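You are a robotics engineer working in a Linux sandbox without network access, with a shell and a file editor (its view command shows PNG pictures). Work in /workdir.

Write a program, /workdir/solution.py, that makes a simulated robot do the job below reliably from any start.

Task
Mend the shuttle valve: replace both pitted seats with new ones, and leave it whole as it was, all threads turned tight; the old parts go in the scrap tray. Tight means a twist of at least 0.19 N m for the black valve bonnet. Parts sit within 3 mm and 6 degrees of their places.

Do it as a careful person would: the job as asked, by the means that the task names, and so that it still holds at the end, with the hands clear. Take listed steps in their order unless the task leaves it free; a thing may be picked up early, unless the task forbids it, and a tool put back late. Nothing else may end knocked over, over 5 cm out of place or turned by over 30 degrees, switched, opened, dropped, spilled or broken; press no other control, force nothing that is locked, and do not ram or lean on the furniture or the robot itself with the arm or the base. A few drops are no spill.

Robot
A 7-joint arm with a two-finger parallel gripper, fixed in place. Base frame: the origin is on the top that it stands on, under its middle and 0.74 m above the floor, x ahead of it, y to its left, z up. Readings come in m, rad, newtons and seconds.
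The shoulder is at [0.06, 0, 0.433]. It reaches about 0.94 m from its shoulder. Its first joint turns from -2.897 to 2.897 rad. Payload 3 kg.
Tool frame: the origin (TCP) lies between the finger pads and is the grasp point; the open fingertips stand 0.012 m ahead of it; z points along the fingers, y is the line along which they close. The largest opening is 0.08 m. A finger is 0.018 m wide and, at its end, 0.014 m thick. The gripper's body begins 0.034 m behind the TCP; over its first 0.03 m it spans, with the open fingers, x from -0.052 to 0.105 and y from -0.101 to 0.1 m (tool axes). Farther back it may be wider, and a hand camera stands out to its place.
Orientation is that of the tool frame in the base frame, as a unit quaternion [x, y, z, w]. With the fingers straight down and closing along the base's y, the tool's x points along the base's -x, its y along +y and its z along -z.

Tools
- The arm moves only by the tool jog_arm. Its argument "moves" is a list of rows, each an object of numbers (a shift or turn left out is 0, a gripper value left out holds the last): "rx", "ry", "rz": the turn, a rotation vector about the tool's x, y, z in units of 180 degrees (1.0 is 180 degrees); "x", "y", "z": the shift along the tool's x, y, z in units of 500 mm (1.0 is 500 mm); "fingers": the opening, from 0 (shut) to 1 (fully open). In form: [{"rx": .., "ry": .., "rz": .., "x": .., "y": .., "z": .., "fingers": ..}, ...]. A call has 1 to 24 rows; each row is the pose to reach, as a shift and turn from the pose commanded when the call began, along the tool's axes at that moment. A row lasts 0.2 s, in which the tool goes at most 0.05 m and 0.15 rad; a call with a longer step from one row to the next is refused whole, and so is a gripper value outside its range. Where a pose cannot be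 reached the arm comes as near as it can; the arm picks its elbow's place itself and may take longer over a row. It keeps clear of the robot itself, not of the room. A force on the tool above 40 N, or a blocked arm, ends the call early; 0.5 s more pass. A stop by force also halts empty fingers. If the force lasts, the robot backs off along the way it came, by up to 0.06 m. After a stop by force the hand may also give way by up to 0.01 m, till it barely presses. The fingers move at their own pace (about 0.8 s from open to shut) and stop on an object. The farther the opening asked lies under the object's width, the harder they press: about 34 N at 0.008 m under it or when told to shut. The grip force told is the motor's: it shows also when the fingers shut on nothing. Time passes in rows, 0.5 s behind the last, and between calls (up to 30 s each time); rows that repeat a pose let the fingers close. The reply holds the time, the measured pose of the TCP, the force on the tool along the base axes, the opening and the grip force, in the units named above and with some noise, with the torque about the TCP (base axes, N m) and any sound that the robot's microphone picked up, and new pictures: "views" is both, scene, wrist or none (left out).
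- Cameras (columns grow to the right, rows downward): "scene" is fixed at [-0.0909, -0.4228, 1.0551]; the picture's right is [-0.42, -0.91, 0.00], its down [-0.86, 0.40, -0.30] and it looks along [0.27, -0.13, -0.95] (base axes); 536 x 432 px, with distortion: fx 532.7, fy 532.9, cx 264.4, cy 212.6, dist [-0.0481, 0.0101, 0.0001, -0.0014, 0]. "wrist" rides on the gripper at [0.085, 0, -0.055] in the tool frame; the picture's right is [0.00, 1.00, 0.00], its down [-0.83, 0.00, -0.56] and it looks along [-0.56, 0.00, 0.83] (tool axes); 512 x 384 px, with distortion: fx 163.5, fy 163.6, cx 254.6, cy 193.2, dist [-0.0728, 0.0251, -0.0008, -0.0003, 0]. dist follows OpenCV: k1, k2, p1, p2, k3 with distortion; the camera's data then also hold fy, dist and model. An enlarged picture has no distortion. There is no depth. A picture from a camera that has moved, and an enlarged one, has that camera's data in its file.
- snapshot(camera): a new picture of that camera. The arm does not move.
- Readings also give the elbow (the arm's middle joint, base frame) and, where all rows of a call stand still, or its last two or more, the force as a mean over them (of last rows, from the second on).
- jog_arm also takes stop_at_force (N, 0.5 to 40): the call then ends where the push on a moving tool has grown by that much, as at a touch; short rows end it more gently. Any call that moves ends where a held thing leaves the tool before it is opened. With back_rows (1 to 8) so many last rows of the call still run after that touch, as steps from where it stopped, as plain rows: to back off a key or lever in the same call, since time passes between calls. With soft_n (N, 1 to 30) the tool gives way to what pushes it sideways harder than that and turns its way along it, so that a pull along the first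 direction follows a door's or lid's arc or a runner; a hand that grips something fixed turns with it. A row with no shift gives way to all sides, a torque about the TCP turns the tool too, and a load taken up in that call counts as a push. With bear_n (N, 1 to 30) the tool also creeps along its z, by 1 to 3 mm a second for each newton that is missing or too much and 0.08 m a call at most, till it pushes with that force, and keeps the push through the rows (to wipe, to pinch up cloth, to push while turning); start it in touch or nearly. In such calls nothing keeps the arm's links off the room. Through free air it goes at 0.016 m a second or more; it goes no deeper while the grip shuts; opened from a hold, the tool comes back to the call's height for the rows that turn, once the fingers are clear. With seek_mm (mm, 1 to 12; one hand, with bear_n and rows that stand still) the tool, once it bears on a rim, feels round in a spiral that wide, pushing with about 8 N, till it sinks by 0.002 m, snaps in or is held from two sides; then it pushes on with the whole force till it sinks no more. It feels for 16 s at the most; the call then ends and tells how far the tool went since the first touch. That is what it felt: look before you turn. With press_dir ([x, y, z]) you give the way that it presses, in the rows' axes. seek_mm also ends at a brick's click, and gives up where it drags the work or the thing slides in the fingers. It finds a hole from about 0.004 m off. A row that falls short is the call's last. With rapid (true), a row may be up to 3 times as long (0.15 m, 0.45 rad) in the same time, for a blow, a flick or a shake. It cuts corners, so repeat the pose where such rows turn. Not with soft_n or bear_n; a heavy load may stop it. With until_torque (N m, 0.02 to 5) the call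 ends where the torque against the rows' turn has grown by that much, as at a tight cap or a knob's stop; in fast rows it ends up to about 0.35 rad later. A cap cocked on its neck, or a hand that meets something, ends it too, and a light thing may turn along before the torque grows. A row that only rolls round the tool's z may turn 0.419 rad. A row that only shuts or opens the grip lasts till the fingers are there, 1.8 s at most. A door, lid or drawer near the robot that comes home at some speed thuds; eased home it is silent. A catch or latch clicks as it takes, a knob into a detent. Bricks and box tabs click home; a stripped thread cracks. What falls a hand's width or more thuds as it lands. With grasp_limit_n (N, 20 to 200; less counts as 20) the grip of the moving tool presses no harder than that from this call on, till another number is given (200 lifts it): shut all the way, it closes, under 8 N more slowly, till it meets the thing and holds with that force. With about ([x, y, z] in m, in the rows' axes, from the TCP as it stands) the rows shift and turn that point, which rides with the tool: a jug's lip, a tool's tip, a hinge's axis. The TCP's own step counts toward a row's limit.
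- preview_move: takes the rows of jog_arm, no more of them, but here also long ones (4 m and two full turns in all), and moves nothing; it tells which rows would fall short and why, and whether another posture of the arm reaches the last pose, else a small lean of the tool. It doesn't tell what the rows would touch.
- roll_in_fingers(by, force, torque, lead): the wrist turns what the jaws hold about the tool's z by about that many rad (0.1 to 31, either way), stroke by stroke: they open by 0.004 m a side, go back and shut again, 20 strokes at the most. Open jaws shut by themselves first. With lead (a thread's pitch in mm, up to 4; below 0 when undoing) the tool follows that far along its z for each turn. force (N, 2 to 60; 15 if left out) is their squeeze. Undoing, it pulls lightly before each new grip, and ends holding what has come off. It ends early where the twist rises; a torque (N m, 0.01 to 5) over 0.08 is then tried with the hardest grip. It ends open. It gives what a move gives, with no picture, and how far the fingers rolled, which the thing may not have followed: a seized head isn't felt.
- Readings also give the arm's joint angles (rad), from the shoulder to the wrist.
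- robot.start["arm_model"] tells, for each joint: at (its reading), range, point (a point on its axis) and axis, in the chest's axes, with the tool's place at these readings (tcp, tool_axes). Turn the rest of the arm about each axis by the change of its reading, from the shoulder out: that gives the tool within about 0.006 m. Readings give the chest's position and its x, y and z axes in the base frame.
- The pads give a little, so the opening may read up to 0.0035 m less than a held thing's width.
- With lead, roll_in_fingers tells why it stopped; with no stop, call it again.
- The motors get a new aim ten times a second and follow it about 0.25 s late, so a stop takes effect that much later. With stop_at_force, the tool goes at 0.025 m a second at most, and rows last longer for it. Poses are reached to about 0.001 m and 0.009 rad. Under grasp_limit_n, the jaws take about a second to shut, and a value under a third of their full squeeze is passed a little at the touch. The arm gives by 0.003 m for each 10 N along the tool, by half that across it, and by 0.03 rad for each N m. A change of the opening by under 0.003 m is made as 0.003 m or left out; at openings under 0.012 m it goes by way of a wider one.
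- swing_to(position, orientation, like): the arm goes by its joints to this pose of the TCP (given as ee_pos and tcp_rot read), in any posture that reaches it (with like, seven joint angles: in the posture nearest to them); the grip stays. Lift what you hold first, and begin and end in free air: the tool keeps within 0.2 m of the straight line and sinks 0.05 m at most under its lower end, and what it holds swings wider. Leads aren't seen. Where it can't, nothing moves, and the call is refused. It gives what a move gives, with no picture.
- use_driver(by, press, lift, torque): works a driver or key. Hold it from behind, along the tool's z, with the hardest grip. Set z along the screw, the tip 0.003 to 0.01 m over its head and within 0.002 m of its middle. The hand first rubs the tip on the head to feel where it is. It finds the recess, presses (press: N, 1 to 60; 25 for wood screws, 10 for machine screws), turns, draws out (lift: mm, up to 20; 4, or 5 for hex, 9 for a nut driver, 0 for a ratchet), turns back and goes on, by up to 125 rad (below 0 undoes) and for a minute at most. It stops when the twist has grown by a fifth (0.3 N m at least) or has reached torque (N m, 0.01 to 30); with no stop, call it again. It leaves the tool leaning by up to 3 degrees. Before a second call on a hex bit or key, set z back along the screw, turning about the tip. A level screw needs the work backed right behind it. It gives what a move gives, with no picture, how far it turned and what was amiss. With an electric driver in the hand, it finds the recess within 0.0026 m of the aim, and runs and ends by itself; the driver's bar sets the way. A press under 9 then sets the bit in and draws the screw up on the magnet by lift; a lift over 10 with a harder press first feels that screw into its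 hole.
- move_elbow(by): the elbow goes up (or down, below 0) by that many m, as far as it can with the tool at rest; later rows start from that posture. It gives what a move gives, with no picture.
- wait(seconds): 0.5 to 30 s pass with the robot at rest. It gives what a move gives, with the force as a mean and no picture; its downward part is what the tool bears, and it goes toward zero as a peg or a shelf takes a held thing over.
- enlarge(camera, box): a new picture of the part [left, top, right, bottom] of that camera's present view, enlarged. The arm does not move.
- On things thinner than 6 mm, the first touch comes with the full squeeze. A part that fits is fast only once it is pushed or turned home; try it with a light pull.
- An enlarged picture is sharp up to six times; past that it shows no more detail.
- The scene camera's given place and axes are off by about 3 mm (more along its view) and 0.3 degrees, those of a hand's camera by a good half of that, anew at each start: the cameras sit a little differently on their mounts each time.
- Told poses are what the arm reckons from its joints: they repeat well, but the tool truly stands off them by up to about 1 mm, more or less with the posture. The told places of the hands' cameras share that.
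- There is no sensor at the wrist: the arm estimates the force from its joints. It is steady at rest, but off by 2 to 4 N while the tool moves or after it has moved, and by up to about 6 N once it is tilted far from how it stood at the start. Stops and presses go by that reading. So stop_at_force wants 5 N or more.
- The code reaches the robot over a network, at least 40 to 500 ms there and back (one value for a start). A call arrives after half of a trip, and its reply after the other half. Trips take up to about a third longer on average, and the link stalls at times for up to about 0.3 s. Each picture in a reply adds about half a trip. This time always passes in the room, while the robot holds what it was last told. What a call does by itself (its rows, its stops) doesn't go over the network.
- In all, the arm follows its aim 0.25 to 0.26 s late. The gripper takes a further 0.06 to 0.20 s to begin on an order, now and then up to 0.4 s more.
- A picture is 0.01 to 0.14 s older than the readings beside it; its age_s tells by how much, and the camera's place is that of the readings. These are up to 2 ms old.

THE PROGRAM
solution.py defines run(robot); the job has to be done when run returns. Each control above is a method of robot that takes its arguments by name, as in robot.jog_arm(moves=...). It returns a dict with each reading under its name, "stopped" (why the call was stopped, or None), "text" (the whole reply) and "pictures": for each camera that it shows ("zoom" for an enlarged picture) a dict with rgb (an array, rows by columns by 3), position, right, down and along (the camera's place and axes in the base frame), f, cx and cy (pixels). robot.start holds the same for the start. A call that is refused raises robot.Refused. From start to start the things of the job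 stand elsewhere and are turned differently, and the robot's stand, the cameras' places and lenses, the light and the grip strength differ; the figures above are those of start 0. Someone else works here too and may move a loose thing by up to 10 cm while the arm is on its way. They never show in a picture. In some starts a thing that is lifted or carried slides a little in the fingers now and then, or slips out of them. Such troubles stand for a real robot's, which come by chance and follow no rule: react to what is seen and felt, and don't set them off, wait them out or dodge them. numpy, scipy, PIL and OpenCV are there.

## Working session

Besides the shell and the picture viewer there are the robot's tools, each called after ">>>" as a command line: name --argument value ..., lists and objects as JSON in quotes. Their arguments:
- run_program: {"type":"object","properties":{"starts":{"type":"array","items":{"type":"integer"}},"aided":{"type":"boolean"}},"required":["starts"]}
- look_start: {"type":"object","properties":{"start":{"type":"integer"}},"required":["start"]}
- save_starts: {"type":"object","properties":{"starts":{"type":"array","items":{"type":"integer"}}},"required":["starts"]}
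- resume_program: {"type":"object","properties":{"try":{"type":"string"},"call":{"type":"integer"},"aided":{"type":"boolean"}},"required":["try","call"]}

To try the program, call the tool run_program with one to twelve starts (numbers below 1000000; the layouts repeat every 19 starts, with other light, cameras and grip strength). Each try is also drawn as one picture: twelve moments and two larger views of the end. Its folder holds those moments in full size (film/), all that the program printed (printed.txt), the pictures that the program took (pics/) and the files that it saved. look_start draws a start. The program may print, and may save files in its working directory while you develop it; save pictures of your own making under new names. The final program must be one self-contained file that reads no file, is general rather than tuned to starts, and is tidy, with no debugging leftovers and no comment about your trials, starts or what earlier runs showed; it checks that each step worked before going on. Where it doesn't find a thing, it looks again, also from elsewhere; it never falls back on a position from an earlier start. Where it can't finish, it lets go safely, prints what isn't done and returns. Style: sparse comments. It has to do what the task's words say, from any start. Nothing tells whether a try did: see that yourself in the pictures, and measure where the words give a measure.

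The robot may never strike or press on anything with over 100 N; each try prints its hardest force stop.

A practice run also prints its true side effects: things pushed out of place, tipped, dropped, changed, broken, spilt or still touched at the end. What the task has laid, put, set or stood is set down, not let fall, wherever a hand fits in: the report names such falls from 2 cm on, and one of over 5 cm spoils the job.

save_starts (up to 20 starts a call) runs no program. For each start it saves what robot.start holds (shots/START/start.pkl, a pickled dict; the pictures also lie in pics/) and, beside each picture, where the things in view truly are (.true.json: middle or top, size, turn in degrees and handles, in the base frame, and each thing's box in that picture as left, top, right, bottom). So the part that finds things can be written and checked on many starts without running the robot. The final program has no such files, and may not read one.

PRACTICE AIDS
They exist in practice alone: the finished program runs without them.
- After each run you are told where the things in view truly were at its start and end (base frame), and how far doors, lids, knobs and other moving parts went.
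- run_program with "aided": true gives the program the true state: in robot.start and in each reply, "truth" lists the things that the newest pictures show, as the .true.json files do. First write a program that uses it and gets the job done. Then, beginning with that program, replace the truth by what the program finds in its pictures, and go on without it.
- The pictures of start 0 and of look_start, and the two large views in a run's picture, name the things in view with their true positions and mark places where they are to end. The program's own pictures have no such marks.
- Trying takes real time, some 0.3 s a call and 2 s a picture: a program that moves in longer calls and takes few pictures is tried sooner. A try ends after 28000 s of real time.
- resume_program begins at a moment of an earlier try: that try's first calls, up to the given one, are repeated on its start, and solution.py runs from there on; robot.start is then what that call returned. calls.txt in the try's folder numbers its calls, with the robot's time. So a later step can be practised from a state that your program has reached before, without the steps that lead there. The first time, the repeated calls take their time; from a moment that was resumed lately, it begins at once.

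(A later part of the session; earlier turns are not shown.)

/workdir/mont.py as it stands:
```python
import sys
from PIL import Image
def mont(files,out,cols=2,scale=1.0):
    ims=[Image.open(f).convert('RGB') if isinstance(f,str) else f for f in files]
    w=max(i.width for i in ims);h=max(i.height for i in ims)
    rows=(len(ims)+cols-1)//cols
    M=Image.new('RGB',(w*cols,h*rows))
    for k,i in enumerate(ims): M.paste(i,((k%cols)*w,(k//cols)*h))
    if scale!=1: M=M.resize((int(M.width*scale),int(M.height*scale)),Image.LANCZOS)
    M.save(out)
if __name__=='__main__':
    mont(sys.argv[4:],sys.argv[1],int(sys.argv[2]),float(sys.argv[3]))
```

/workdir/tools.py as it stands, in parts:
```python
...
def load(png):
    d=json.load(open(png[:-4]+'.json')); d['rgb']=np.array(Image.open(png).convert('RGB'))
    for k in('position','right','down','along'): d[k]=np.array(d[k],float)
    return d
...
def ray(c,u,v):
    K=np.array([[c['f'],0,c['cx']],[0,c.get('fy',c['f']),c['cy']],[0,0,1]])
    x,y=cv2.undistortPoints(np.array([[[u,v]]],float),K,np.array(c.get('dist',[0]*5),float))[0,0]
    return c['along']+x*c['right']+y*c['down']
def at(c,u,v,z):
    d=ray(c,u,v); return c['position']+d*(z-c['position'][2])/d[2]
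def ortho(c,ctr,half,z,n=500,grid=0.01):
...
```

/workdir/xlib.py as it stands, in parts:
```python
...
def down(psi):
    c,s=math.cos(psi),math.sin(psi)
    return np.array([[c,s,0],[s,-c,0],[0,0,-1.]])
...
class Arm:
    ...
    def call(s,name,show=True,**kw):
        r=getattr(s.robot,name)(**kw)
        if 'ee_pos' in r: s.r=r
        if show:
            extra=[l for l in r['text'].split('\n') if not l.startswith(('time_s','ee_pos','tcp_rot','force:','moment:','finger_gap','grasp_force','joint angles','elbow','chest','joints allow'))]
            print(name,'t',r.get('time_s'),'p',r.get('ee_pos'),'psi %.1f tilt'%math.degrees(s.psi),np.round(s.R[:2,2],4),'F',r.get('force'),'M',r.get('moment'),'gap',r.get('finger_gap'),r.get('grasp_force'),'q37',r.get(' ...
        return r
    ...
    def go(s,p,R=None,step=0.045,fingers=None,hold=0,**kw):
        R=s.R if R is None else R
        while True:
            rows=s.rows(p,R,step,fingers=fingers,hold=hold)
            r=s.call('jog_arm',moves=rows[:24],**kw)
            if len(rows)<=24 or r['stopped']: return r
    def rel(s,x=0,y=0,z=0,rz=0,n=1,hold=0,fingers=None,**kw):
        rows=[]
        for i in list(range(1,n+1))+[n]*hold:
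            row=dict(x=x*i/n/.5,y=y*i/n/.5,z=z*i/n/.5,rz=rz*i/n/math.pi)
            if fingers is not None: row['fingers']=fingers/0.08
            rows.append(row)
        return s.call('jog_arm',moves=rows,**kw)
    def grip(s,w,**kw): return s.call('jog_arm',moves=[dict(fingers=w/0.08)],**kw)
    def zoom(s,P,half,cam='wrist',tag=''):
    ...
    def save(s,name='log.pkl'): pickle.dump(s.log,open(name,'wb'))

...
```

View /workdir/v/a.png

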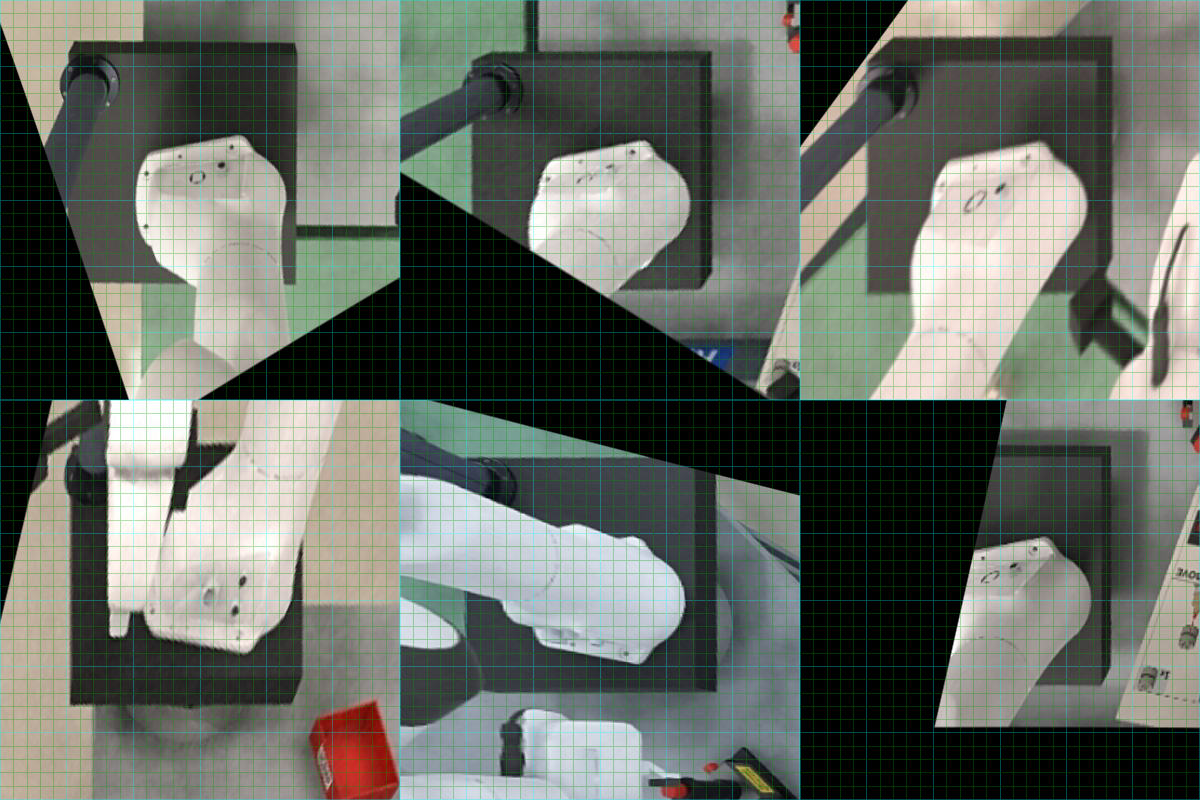

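```bash
cd /workdir && python3 - <<'EOF'
from tools import *; from mont import mont
P='runs/002_start0/pics/'
c=load(P+'010_zoom.png'); h=load(P+'011_zoom.png')
ims=[ortho(c,(0.145,-0.69),0.08,z,400,0.01) for z in (0.008,0.054)]
ims+=[ortho(h,(0.145,-0.53),0.04,z,400,0.01) for z in (0.018,)]
mont(ims,'v/a.png',3)
# holder by triangulation
a=load('runs/003_start2/pics/023_zoom.png')
for z in(0.014,0.016,0.018,0.02): print(z,[np.round(at(a,u,v,z),4) for u,v in [(96,211),(293,210),(187,109),(148,109),(226,109)]])
a=load('runs/003_start2/pics/019_zoom.png')
print('plate top/bottom front edge',[np.round(at(a,u,v,z),4) for u,v,z in [(121,5,0),(381,5,0),(117,24,0.008),(383,24,0.008),(163,82,0.008),(340,82,.008),(152,206,.054),(346,206,.054),(180,279,.054)]])
for x in (0.575,0.58,0.585,0.59): 
    d=ray(a,249,137); print(np.round(a['position']+d*(x-a['position'][0])/d[0],4))
# leaflet
a=load('shots/3/pics/000_scene.png')
print(np.round(at(a,279,254,0),3),np.round(at(a,463,368,0),3),np.round(at(a,338,107,0.265),3),np.round(at(a,526,316,0),3))
a=load('shots/8/pics/000_scene.png')
print(np.round(at(a,128,141,0),3),np.round(at(a,256,91,0),3),np.round(at(a,77,47,0.265),3))
EOF
```

```text
0.014 [array([0.4795, 0.1649, 0.014 ]), array([0.4795, 0.2004, 0.014 ]), array([0.4578, 0.1826, 0.014 ]), array([0.4578, 0.1763, 0.014 ]), array([0.4579, 0.189 , 0.014 ])]
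0.016 [array([0.4778, 0.1655, 0.016 ]), array([0.4778, 0.2003, 0.016 ]), array([0.4566, 0.1829, 0.016 ]), array([0.4565, 0.1766, 0.016 ]), array([0.4566, 0.1891, 0.016 ])]
0.018 [array([0.4761, 0.1661, 0.018 ]), array([0.4761, 0.2002, 0.018 ]), array([0.4553, 0.1831, 0.018 ]), array([0.4553, 0.177 , 0.018 ]), array([0.4553, 0.1892, 0.018 ])]
0.02 [array([0.4744, 0.1667, 0.02  ]), array([0.4744, 0.2001, 0.02  ]), array([0.454 , 0.1834, 0.02  ]), array([0.454 , 0.1774, 0.02  ]), array([0.4541, 0.1894, 0.02  ])]
plate top/bottom front edge [array([0.5675, 0.1542, 0.    ]), array([0.5675, 0.2313, 0.    ]), array([0.5663, 0.1541, 0.008 ]), array([0.5664, 0.2309, 0.008 ]), array([0.5964, 0.1635, 0.008 ]), array([0.5964, 0.2219, 0.008 ]), array([0.5922, 0.164 , 0.054 ]), array([0.5921, 0.2205, 0.054 ]), array([0.6661, 0.1642, 0.054 ])]
[0.575  0.1924 0.0405]
[0.58   0.1923 0.0377]
[0.585  0.1922 0.035 ]
[0.59   0.1921 0.0322]
[ 0.256 -0.415  0.   ] [ 0.319 -0.81   0.   ] [ 0.395 -0.397  0.265] [ 0.5   -0.791  0.   ]
[ 0.741 -0.076  0.   ] [ 0.312 -0.013  0.   ] [ 0.716 -0.216  0.265]
```

View /workdir/v/a.png

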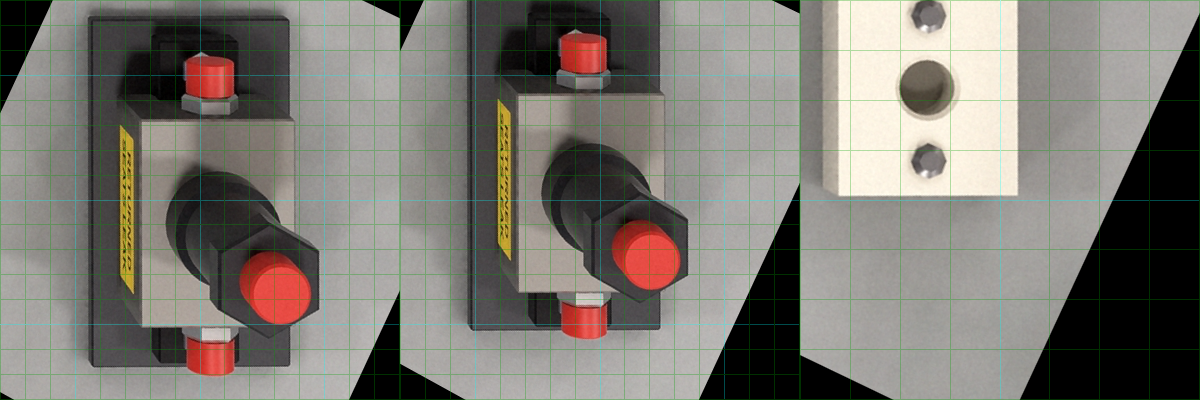

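```bash
cd /workdir
cat > x1.py <<'EOF'
def run(robot):
    a=Arm(robot)
    V=np.array([0.64,0.195,0]); T=np.array([0.156,0.278,0]); H=np.array([0.456,0.185,0])
    R=down(math.radians(180))
    B=np.array([0.562,0.361,0])
    def pick(P,z,w):
        a.go(P+[0,0,0.17],R,fingers=w); a.go(P+[0,0,z+0.02],R); a.go(P+[0,0,z],R); a.grip(0); a.go(P+[0,0,z+0.02],R,step=0.005); a.go(P+[0,0,0.17],R)
    def put(P,z,w,d=0.02):
        a.go(P+[0,0,0.17],R); a.go(P+[0,0,z+d],R); a.go(P+[0,0,z+d],R)
        a.rel(z=d+0.005,n=12,stop_at_force=6); a.call('wait',seconds=0.5); a.grip(w);a.go(P+[0,0,z+0.03],R,step=0.01); a.zoom(P+[0,0,z-0.01],0.03); a.go(P+[0,0,0.17],R)
    a.call('swing_to',position=list(H+[0,0,0.17]),orientation=list(Rot.from_matrix(R).as_quat()),like=[0.4,0,0,2.5,0,0.6,0.4])
    put(H,0.042,0.03)
    pick(V,0.082,0.045)
    a.zoom(V+[0,0,0.065],0.03)
    put(np.array([0.5,0.0,0]),0.024,0.045)
    pick(np.array([0.427,0.103,0]),0.023,0.045)
    put(V,0.081,0.045)
    pick(H,0.042,0.03)
    put(V,0.106,0.03)
    pick(np.array([0.631,0.073,0]),0.02,0.045)
    put(V,0.113,0.045)
    a.go(V+[0,0,0.2],R)
    a.go(B+[0,0,0.2],R)
    pick(B,0.068,0.06)
    a.go(B+[0,0,0.2],R)
    a.go(V+[0,0,0.2],R)
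    a.go(V+[0,0,0.19],R)
    a.zoom(V+[0,0,0.11],0.04)
    a.rel(z=0.068,n=24,stop_at_force=8)
    a.call('wait',seconds=0.5)
    a.zoom(V+[0,0,0.09],0.05)
    a.save()
EOF
cat xlib.py x1.py > solution.py; tail -2 runs/008_start2/calls.txt
```

```text
92 298.8 s jog_arm
93 299.1 s enlarge
```

>>> resume_program --try "008_start2" --call 92 --aided true

```text
start 2: the program ran to its end; ended at 435 s after 86 calls; force stops 0; side effects: sv bonnet is still touched; sv worn1 was dropped, not set down; picture: runs/009_start2/film.png
truly, at the start (base frame, m): new seat middle [0.631, 0.073, 0.011], turned 37.0 degrees; new seat middle [0.427, 0.103, 0.011], turned 108.0 degrees; black valve bonnet middle [0.64, 0.195, 0.099], turned 0.0 degrees; red bonnet cap middle [0.64, 0.195, 0.139], turned 0.0 degrees; scrap tray top [0.156, 0.278, 0.004], turned -118.0 degrees
truly, at the end (base frame, m): new seat middle [0.688, -0.006, 0.011], turned 23.0 degrees; brass shuttle middle [0.544, 0.178, 0.01], turned 80.0 degrees; black valve bonnet middle [0.64, 0.195, 0.105], turned -180.0 degrees; red bonnet cap middle [0.64, 0.195, 0.145], turned -180.0 degrees; pitted seat middle [0.5, 0.0, 0.011], turned 0.0 degrees; shuttle valve leaflet middle [0.591, 0.585, 0.133], turned 12.0 degrees
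.194, 0.173]  
zoom  4.85 times; 
jog_arm t 409.0 p [0.6394, 0.1946, 0.1693] psi -180.0 tilt [ 0.006 -0.006] F [-0.1, 2.2, -0.9] M [-0.22, -0.07, -0.07] gap 0.0448 0.0 q37 [-0.215, 0.192]  
jog_arm t 410.1 p [0.6401, 0.1949, 0.2] psi 180.0 tilt [0.    0.002] F [-1.5, 2.4, -0.4] M [-0.24, -0.16, -0.05] gap 0.0448 0.0 q37 [-0.223, 0.199]  
jog_arm t 412.0 p [0.562, 0.3617, 0.2004] psi 179.9 tilt [-0.    -0.002] F [-0.2, 1.0, -1.3] M [-0.06, -0.07, -0.04] gap 0.0448 0.0 q37 [-0.169, 0.534]  
jog_arm t 413.6 p [0.5622, 0.3605, 0.1704] psi 180.0 tilt [0.    0.002] F [1.1, 0.4, 1.7] M [-0.07, 0.04, -0.1] gap 0.0598 0.0 q37 [-0.154, 0.52]  
jog_arm t 414.8 p [0.5621, 0.3611, 0.088] psi 180.0 tilt [0.    0.002] F [-1.9, 1.4, 1.0] M [-0.18, -0.34, 0.1] gap 0.0598 0.1 q37 [-0.134, 0.485]  
jog_arm t 415.9 p [0.562, 0.3613, 0.0683] psi 180.0 tilt [0.    0.002] F [-0.8, 0.0, 1.4] M [0.07, -0.16, 0.05] gap 0.0598 0.2 q37 [-0.126, 0.482]  
jog_arm t 418.0 p [0.5618, 0.361, 0.0683] psi 180.0 tilt [0.    0.004] F [-0.7, 0.3, 1.2] M [0.02, -0.14, 0.06] gap 0.0358 33.9 q37 [-0.124, 0.48]  
jog_arm t 419.6 p [0.5622, 0.3609, 0.0878] psi 180.0 tilt [-0.006 -0.004] F [-2.2, 3.7, -3.3] M [-0.47, -0.25, -0.09] gap 0.0358 34.0 q37 [-0.136, 0.489]  
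jog_arm t 421.6 p [0.5614, 0.3609, 0.171] psi -180.0 tilt [ 0.006 -0.006] F [-0.2, 1.6, -4.0] M [-0.32, -0.04, 0.02] gap 0.0358 34.3 q37 [-0.175, 0.52]  
jog_arm t 422.7 p [0.5621, 0.3609, 0.199] psi 180.0 tilt [-0.002  0.   ] F [-1.5, 1.7, -3.7] M [-0.12, -0.23, 0.01] gap 0.0358 33.8 q37 [-0.18, 0.522]  
jog_arm t 425.3 p [0.6412, 0.1963, 0.199] psi 180.0 tilt [-0.002  0.   ] F [-0.3, 2.9, -3.6] M [-0.27, -0.07, 0.07] gap 0.0358 33.8 q37 [-0.209, 0.208]  
jog_arm t 426.3 p [0.6399, 0.1952, 0.1908] psi 180.0 tilt [0.002 0.006] F [0.9, -0.1, -2.2] M [0.13, -0.01, 0.14] gap 0.0358 33.4 q37 [-0.202, 0.199]  
zoom  4.63 times; 
jog_arm t 432.4 p [0.6399, 0.1945, 0.1287] psi 180.0 tilt [0.002 0.006] F [-0.2, 1.1, -2.0] M [-0.18, -0.08, 0.04] gap 0.0358 34.4 q37 [-0.185, 0.159] stopped in row 24: the force on the tool changed by as much as was asked; the commanded pose now lies on the row's line, as far along as the tool got ["stopped in row 24: the force on the tool changed by as much as was asked; the commanded pose now lies on the row's line, as far along as the tool got"]
wait t 433.8 p [0.6398, 0.1945, 0.1287] psi 180.0 tilt [0.002 0.006] F [1.8, 0.2, -2.9] M [-0.16, -0.07, 0.07] gap 0.0358 34.1 q37 [-0.185, 0.159]  
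zoom  2.84 times;
```

```bash
cd /workdir && grep -nE "stopped|heard|wait|swing|reach" runs/009_start2/printed.txt | cut -c1-250 | sed 's/ M \[[^]]*\]//; s/tilt \[[^]]*\]//; s/jog_arm t//; s/the force on the tool changed.*//' ;  P=runs/009_start2/pics; python3 mont.py v/a.png 4 0.75 $P/*zoom.png
```

```text
1:swing_to t 303.9 p [0.4557, 0.1853, 0.1699] psi 179.8  F [1.1, -0.2, -1.9] gap 0.0088 33.7 q37 [-0.169, 0.342]  
5: 309.7 p [0.4555, 0.1849, 0.0547] psi 179.7  F [-0.2, 1.6, -0.7] gap 0.0088 34.0 q37 [-0.019, 0.251] stopped in row 6: 
6:wait t 311.1 p [0.4557, 0.185, 0.0547] psi 179.7  F [-0.1, 1.8, -0.9] gap 0.0088 34.3 q37 [-0.019, 0.251]  
21: 333.1 p [0.5002, 0.0005, 0.0244] psi 180.0  F [-1.0, 1.7, 1.4] gap 0.0232 33.9 q37 [-0.002, -0.269] stopped in row 12: 
22:wait t 334.5 p [0.5003, 0.0005, 0.0244] psi 180.0  F [-0.7, 1.8, 1.2] gap 0.0232 34.2 q37 [-0.002, -0.269]  
36: 356.5 p [0.6397, 0.1947, 0.0808] psi -180.0  F [0.3, 0.4, -1.9] gap 0.0226 34.2 q37 [-0.147, 0.175] stopped in row 12: 
37:wait t 357.9 p [0.6397, 0.1948, 0.0808] psi -180.0  F [0.0, 0.5, -2.1] gap 0.0226 34.1 q37 [-0.147, 0.175]  
52:wait t 381.4 p [0.6401, 0.195, 0.101] psi 180.0  F [-1.1, 0.9, 0.4] gap 0.0 26.5 q37 [-0.161, 0.171]  
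67:wait t 404.0 p [0.6399, 0.1953, 0.1069] psi 180.0  F [-2.0, 0.2, -0.2] gap 0.0 25.0 q37 [-0.175, 0.159]  
84: 432.4 p [0.6399, 0.1945, 0.1287] psi 180.0  F [-0.2, 1.1, -2.0] gap 0.0358 34.4 q37 [-0.185, 0.159] stopped in row 24: 
85:wait t 433.8 p [0.6398, 0.1945, 0.1287] psi 180.0  F [1.8, 0.2, -2.9] gap 0.0358 34.1 q37 [-0.185, 0.159]  
```

View /workdir/v/a.png

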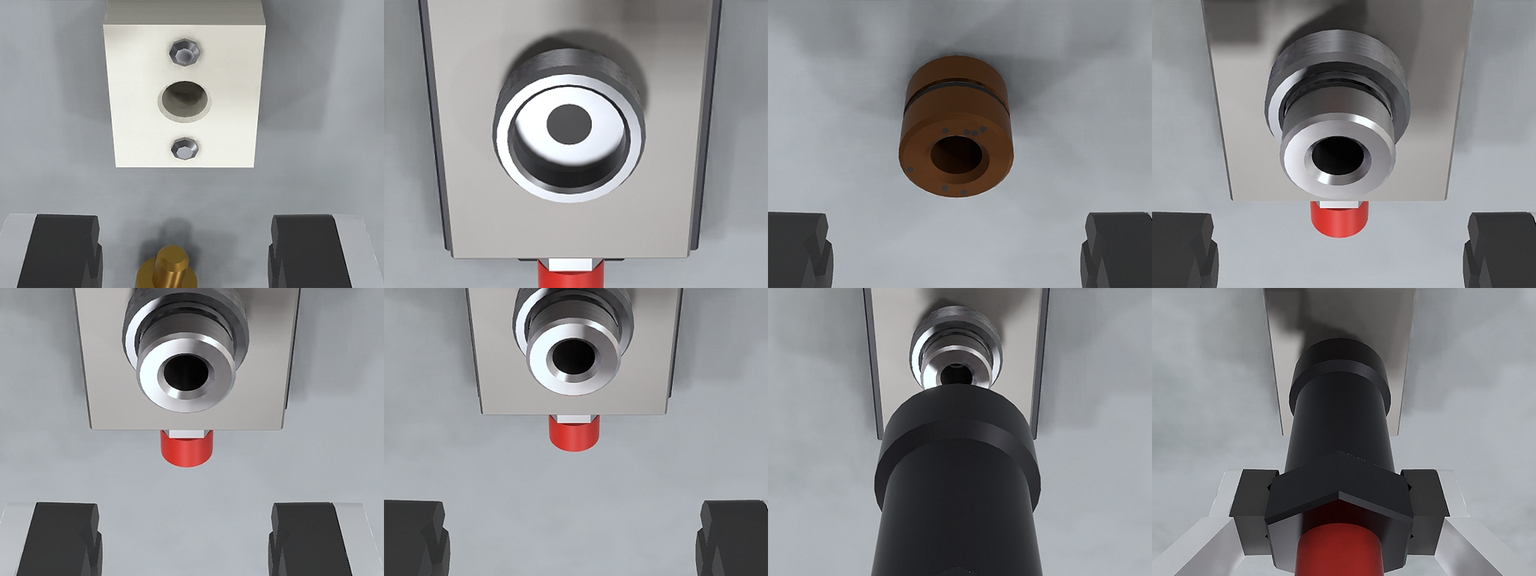

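```bash
cd /workdir && cat > x1.py <<'EOF'
def run(robot):
    a=Arm(robot)
    V=np.array([0.64,0.195,0])
    a.grip(0.055)
    for k in range(17):
        a.rel(rz=-2*math.pi/3 if k else -math.pi/3,n=6)
        if k==0:
            pass
        a.go([0.64,0.195,0.1225+max(0,0.006-k*0.0005)],down(a.psi))
        a.grip(0)
        r=a.rel(rz=2*math.pi/3 if k else math.pi/3,z=0.0005,n=20,hold=2,until_torque=0.3,views='none')
        if r['stopped']: break
        a.grip(0.055)
    a.zoom(V+[0,0,0.09],0.05)
    for k in range(25):
        r=a.rel(rz=0.02,n=1,hold=2)
    a.zoom(V+[0,0,0.09],0.05)
    a.save()
EOF
cat xlib.py x1.py > solution.py; tail -2 runs/009_start2/calls.txt; python3 - <<'EOF'
from tools import *
import glob
a=load(sorted(glob.glob('runs/009_start2/pics/*zoom.png'))[0])
print(at(a,184.5/.75,101/.75,0.016))
a=load(sorted(glob.glob('runs/009_start2/pics/*zoom.png'))[1])
print([at(a,(u-384)/.75,v/.75,0.066) for u,v in [(569,138),(493,135),(646,135),(497,138),(641,138),(508,138),(631,138)]])
EOF
```

```text
177 433.8 s wait
178 434.2 s enlarge
[0.45599989 0.18237401 0.016     ]
[array([0.63609182, 0.19234285, 0.066     ]), array([0.63535044, 0.17658546, 0.066     ]), array([0.63543732, 0.20832528, 0.066     ]), array([0.63605074, 0.17737569, 0.066     ]), array([0.63613292, 0.20731512, 0.066     ]), array([0.63605701, 0.17966201, 0.066     ]), array([0.63612722, 0.20523533, 0.066     ])]
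```

>>> resume_program --try "009_start2" --call 177 --aided true

```text
start 2: the program ran to its end; ended at 492 s after 37 calls; force stops 0; side effects: sv bonnet is still touched; sv worn1 was dropped, not set down; picture: runs/010_start2/film.png
truly, at the start (base frame, m): new seat middle [0.631, 0.073, 0.011], turned 37.0 degrees; new seat middle [0.427, 0.103, 0.011], turned 108.0 degrees; black valve bonnet middle [0.64, 0.195, 0.099], turned 0.0 degrees; red bonnet cap middle [0.64, 0.195, 0.139], turned 0.0 degrees; scrap tray top [0.156, 0.278, 0.004], turned -118.0 degrees
truly, at the end (base frame, m): new seat middle [0.688, -0.006, 0.011], turned 23.0 degrees; brass shuttle middle [0.558, 0.236, 0.01], turned -154.0 degrees; black valve bonnet middle [0.64, 0.195, 0.104], turned 37.0 degrees; red bonnet cap middle [0.64, 0.195, 0.145], turned 37.0 degrees; pitted seat middle [0.501, 0.0, 0.011], turned 0.0 degrees; shuttle valve leaflet middle [0.591, 0.585, 0.133], turned 12.0 degrees
-125.1 tilt [-0.0036  0.0026] F [-0.2, 2.2, 0.1] M [-0.31, -0.15, 0.12] gap 0.0358 33.8 q37 [0.009, -0.632]  
jog_arm t 470.1 p [0.6401, 0.1947, 0.1276] psi -126.3 tilt [-0.0036  0.0027] F [-0.3, 1.0, -0.5] M [-0.14, -0.09, 0.03] gap 0.0358 33.8 q37 [0.003, -0.614]  
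jog_arm t 471.6 p [0.6401, 0.1947, 0.1276] psi -127.5 tilt [-0.0027  0.0009] F [-0.4, 0.9, 0.4] M [-0.12, -0.07, 0.07] gap 0.0358 34.3 q37 [0.0, -0.597]  
jog_arm t 473.1 p [0.6402, 0.1945, 0.1275] psi -128.7 tilt [-0.0035  0.0027] F [-1.6, 2.8, -0.1] M [-0.25, -0.17, 0.07] gap 0.0358 33.7 q37 [-0.003, -0.578]  
jog_arm t 474.6 p [0.6402, 0.1945, 0.1275] psi -129.8 tilt [-0.0035  0.0028] F [-1.3, 0.6, -0.6] M [-0.01, -0.14, 0.08] gap 0.0358 34.4 q37 [-0.007, -0.564]  
jog_arm t 476.2 p [0.6402, 0.1945, 0.1275] psi -131.0 tilt [-0.0035  0.0028] F [0.2, 1.2, -0.1] M [-0.07, -0.08, 0.07] gap 0.0358 34.2 q37 [-0.01, -0.545]  
jog_arm t 477.7 p [0.6402, 0.1945, 0.1275] psi -132.0 tilt [-0.0035  0.0028] F [-0.8, 0.6, -1.3] M [-0.11, -0.19, 0.05] gap 0.0358 34.3 q37 [-0.014, -0.531]  
jog_arm t 479.1 p [0.6402, 0.1945, 0.1275] psi -133.2 tilt [-0.0026  0.001 ] F [-0.8, -0.1, -0.8] M [-0.08, -0.2, 0.03] gap 0.0358 34.4 q37 [-0.017, -0.513]  
jog_arm t 480.6 p [0.6402, 0.1945, 0.1275] psi -134.5 tilt [-0.0034  0.0029] F [-0.2, 1.0, 0.1] M [-0.17, -0.12, 0.02] gap 0.0358 34.0 q37 [-0.023, -0.492]  
jog_arm t 482.2 p [0.6402, 0.1945, 0.1275] psi -135.4 tilt [-0.0034  0.0029] F [0.6, 0.1, -0.1] M [-0.06, -0.05, 0.04] gap 0.0358 33.9 q37 [-0.026, -0.478]  
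jog_arm t 483.6 p [0.6402, 0.1945, 0.1275] psi -136.7 tilt [-0.0033  0.003 ] F [-0.6, 0.2, 0.1] M [-0.04, -0.16, 0.12] gap 0.0358 33.5 q37 [-0.03, -0.461]  
jog_arm t 485.1 p [0.6402, 0.1945, 0.1275] psi -137.9 tilt [-0.0033  0.003 ] F [-1.0, 0.5, 0.0] M [-0.04, -0.19, 0.11] gap 0.0358 33.6 q37 [-0.033, -0.443]  
jog_arm t 486.6 p [0.6402, 0.1945, 0.1275] psi -138.9 tilt [-0.0033  0.003 ] F [-1.4, 0.6, -1.0] M [-0.17, -0.25, 0.17] gap 0.0358 34.0 q37 [-0.037, -0.428]  
jog_arm t 488.0 p [0.6402, 0.1945, 0.1275] psi -140.2 tilt [-0.0007  0.0019] F [-2.2, 0.3, -0.9] M [-0.09, -0.26, 0.17] gap 0.0358 33.9 q37 [-0.04, -0.41]  
jog_arm t 489.5 p [0.6402, 0.1945, 0.1275] psi -141.4 tilt [-0.0007  0.0019] F [-1.7, 1.8, -0.2] M [-0.25, -0.21, 0.14] gap 0.0358 33.6 q37 [-0.044, -0.391]  
jog_arm t 491.0 p [0.6402, 0.1945, 0.1275] psi -142.4 tilt [-0.0006  0.0019] F [-2.2, 2.4, -0.3] M [-0.28, -0.35, 0.09] gap 0.0358 34.0 q37 [-0.047, -0.377]  
zoom  2.82 times;
```

```bash
cd /workdir && head -12 runs/010_start2/printed.txt | cut -c1-250 | sed 's/tilt \[[^]]*\]//; s/jog_arm t//'
```

```text
 433.7 p [0.6401, 0.1946, 0.1286] psi 180.0  F [0.5, 2.5, 0.6] M [-0.3, 0.01, -0.02] gap 0.0548 0.1 q37 [-0.175, 0.168]  
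 435.8 p [0.6397, 0.1951, 0.1283] psi -119.7  F [-1.5, 0.0, 0.1] M [-0.06, -0.29, 0.05] gap 0.0548 0.1 q37 [0.03, -0.702]  
 436.8 p [0.6396, 0.1951, 0.1282] psi -120.2  F [-1.6, -0.3, 0.1] M [-0.02, -0.28, 0.05] gap 0.0548 0.0 q37 [0.03, -0.698]  
 438.4 p [0.6404, 0.1951, 0.1288] psi -119.7  F [0.9, 0.4, -0.1] M [-0.14, -0.21, 0.06] gap 0.0358 33.6 q37 [0.031, -0.705]  
 443.7 p [0.6406, 0.1947, 0.1285] psi -179.8  F [0.5, -2.6, 2.9] M [0.13, -0.14, -0.16] gap 0.0358 34.1 q37 [-0.164, 0.187]  
 444.9 p [0.6398, 0.1947, 0.1281] psi -179.8  F [-1.7, -0.2, 2.0] M [0.1, -0.25, -0.1] gap 0.0548 0.0 q37 [-0.162, 0.187]  
 447.2 p [0.6401, 0.1946, 0.1282] psi -59.6  F [0.2, 2.3, -2.1] M [-0.18, -0.05, -0.16] gap 0.0548 0.0 q37 [0.237, -1.585]  
 448.3 p [0.6399, 0.1947, 0.1279] psi -59.8  F [-0.7, 1.8, -1.0] M [-0.2, -0.18, -0.15] gap 0.0548 0.1 q37 [0.234, -1.58]  
 449.5 p [0.6398, 0.1947, 0.1279] psi -59.8  F [-1.2, 0.8, -0.7] M [-0.16, -0.11, -0.15] gap 0.0358 34.2 q37 [0.234, -1.58]  
 453.3 p [0.64, 0.1947, 0.1276] psi -114.0  F [-2.2, -0.1, -0.6] M [0.03, -0.23, 0.09] gap 0.0358 34.1 q37 [0.044, -0.796] stopped in row 10: the torque grew by the amount asked; the commanded pose is now the measured o
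zoom  2.82 times; 
 455.3 p [0.64, 0.1947, 0.1276] psi -115.0  F [-0.7, -0.6, -1.3] M [0.1, -0.2, 0.09] gap 0.0358 34.0 q37 [0.04, -0.782]  
```

```bash
cd /workdir && cat > x1.py <<'EOF'
def run(robot):
    a=Arm(robot)
    V=np.array([0.64,0.195,0])
    for k in range(4):
        r=a.call('roll_in_fingers',by=30,force=20,torque=0.3,lead=1.5)
        if 'twist' in r['text'] or r['stopped']: break
    a.zoom(V+[0,0,0.09],0.05)
    print([t for t in a.log[-1]['truth'] if 'bonnet' in t['name']])
    a.save()
EOF
cat xlib.py x1.py > solution.py; tail -28 runs/010_start2/calls.txt | head -3
```

```text
187 453.3 s jog_arm
188 453.7 s enlarge
189 455.3 s jog_arm
```

>>> resume_program --try "010_start2" --call 188 --aided true

```text
start 2: the program ran to its end; ended at 557 s after 3 calls; force stops 0; side effects: sv worn1 was dropped, not set down; picture: runs/011_start2/film.png
truly, at the start (base frame, m): new seat middle [0.631, 0.073, 0.011], turned 37.0 degrees; new seat middle [0.427, 0.103, 0.011], turned 108.0 degrees; black valve bonnet middle [0.64, 0.195, 0.099], turned 0.0 degrees; red bonnet cap middle [0.64, 0.195, 0.139], turned 0.0 degrees; scrap tray top [0.156, 0.278, 0.004], turned -118.0 degrees
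truly, at the end (base frame, m): new seat middle [0.688, -0.006, 0.011], turned 23.0 degrees; brass shuttle middle [0.558, 0.236, 0.01], turned -154.0 degrees; black valve bonnet middle [0.64, 0.195, 0.099], turned 179.0 degrees; red bonnet cap middle [0.64, 0.195, 0.139], turned 179.0 degrees; pitted seat middle [0.501, 0.0, 0.011], turned 0.0 degrees; shuttle valve leaflet middle [0.591, 0.585, 0.133], turned 12.0 degrees
roll_in_fingers t 520.2 p [0.6404, 0.195, 0.1231] psi 64.9 tilt [0.008  0.0098] F [-2.4, 0.5, -0.1] M [-0.21, -0.21, -0.03] gap 0.0548 0.0 q37 [-0.393, 1.99]  ['fingers rolled: 18.85', 'strokes: 7']
roll_in_fingers t 556.2 p [0.6401, 0.1946, 0.1222] psi -120.7 tilt [0.0169 0.0027] F [-0.6, 2.5, 1.6] M [-0.3, -0.04, 0.0] gap 0.055 0.0 q37 [0.183, -0.541] the twist at the wrist rose to the torque asked for ['fingers rolled: 4.084', 'strokes: 4', 'stopped: the twist at the wrist rose to the torque asked for']
zoom  2.70 times; 
[{'name': 'black valve bonnet', 'centre': [0.64, 0.195, 0.099], 'size': [0.042, 0.04, 0.089], 'yaw': 179.0, 'tilt': 0, 'foot_top_z': [0.054, 0.143]}, {'name': 'red bonnet cap', 'centre': [0.64, 0.195, 0.139], 'size': [0.021, 0.021, 0.016], 'yaw': 179.0, 'tilt': 0, 'foot_top_z': [0.131, 0.147]}]
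```

```bash
cd /workdir && cat > x1.py <<'EOF'
def run(robot):
    a=Arm(robot)
    V=np.array([0.64,0.195,0])
    a.go(V+[0,0,0.122],down(math.radians(-121)))
    a.grip(0)
    for k in range(30):
        r=a.call('jog_arm',show=False,moves=[dict(rz=0.012/math.pi)]*3,views='wrist' if k%5==4 else 'none')
        print(k,'%.2f'%math.degrees(a.psi),r['moment'][2],r['finger_gap'],r['stopped'],[l for l in r['text'].split('\n') if 'heard' in l],[t['yaw'] for t in r.get('truth',[]) if t['name']=='black valve bonnet'])
    a.save()
EOF
cat xlib.py x1.py > solution.py; tail -2 runs/011_start2/calls.txt
```

```text
190 556.2 s roll_in_fingers
191 556.6 s enlarge
```

>>> resume_program --try "011_start2" --call 190 --aided true

```text
start 2: the program ran to its end; ended at 605 s after 32 calls; force stops 0; side effects: sv bonnet is still touched; sv worn1 was dropped, not set down; picture: runs/012_start2/film.png
truly, at the start (base frame, m): new seat middle [0.631, 0.073, 0.011], turned 37.0 degrees; new seat middle [0.427, 0.103, 0.011], turned 108.0 degrees; black valve bonnet middle [0.64, 0.195, 0.099], turned 0.0 degrees; red bonnet cap middle [0.64, 0.195, 0.139], turned 0.0 degrees; scrap tray top [0.156, 0.278, 0.004], turned -118.0 degrees
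truly, at the end (base frame, m): new seat middle [0.688, -0.006, 0.011], turned 23.0 degrees; brass shuttle middle [0.558, 0.236, 0.01], turned -154.0 degrees; black valve bonnet middle [0.64, 0.195, 0.099], turned 179.0 degrees; red bonnet cap middle [0.64, 0.195, 0.139], turned 179.0 degrees; pitted seat middle [0.501, 0.0, 0.011], turned 0.0 degrees; shuttle valve leaflet middle [0.591, 0.585, 0.133], turned 12.0 degrees
jog_arm t 557.2 p [0.6393, 0.1952, 0.1223] psi -120.6 tilt [0.0045 0.0002] F [-0.6, 2.2, 1.0] M [-0.32, -0.01, -0.04] gap 0.055 0.0 q37 [0.188, -0.546]  
jog_arm t 559.2 p [0.6402, 0.1948, 0.1222] psi -120.6 tilt [0.0045 0.0002] F [1.2, 0.8, 0.9] M [-0.2, -0.06, -0.04] gap 0.0358 34.0 q37 [0.188, -0.546]  
0 -120.82 0.43 0.0358 None [] [179.0]
1 -120.92 0.48 0.0358 None [] [179.0]
2 -121.08 1.0 0.0358 None [] [179.0]
3 -121.95 1.03 0.036 None [] [179.0]
4 -122.51 1.08 0.0362 None [] [179.0]
5 -123.13 1.12 0.0364 None [] [179.0]
6 -123.79 1.09 0.0366 None [] [179.0]
7 -124.46 1.03 0.0368 None [] [179.0]
8 -124.87 1.07 0.0368 None [] [179.0]
9 -125.74 1.09 0.0372 None [] [179.0]
10 -126.51 0.96 0.0376 None [] [179.0]
11 -127.02 1.01 0.0376 None [] [179.0]
12 -127.54 0.98 0.0378 None [] [179.0]
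13 -128.56 1.07 0.038 None [] [179.0]
14 -128.92 1.08 0.0382 None [] [179.0]
15 -130.20 0.82 0.0384 None [] [179.0]
16 -130.97 0.79 0.0388 None [] [179.0]
17 -131.48 0.89 0.0388 None [] [179.0]
18 -132.35 0.89 0.0392 None [] [179.0]
19 -132.46 0.99 0.0392 None [] [179.0]
20 -133.33 1.12 0.0394 None [] [179.0]
21 -133.69 1.17 0.0396 None [] [179.0]
22 -135.08 0.85 0.0398 None [] [179.0]
23 -135.23 1.02 0.0398 None [] [179.0]
24 -136.21 1.02 0.04 None [] [179.0]
25 -136.82 0.98 0.04 None [] [179.0]
26 -137.55 1.03 0.0402 None [] [179.0]
27 -138.06 1.08 0.0402 None [] [179.0]
28 -138.89 0.97 0.0404 None [] [179.0]
29 -139.51 1.1 0.0404 None [] [179.0]
```

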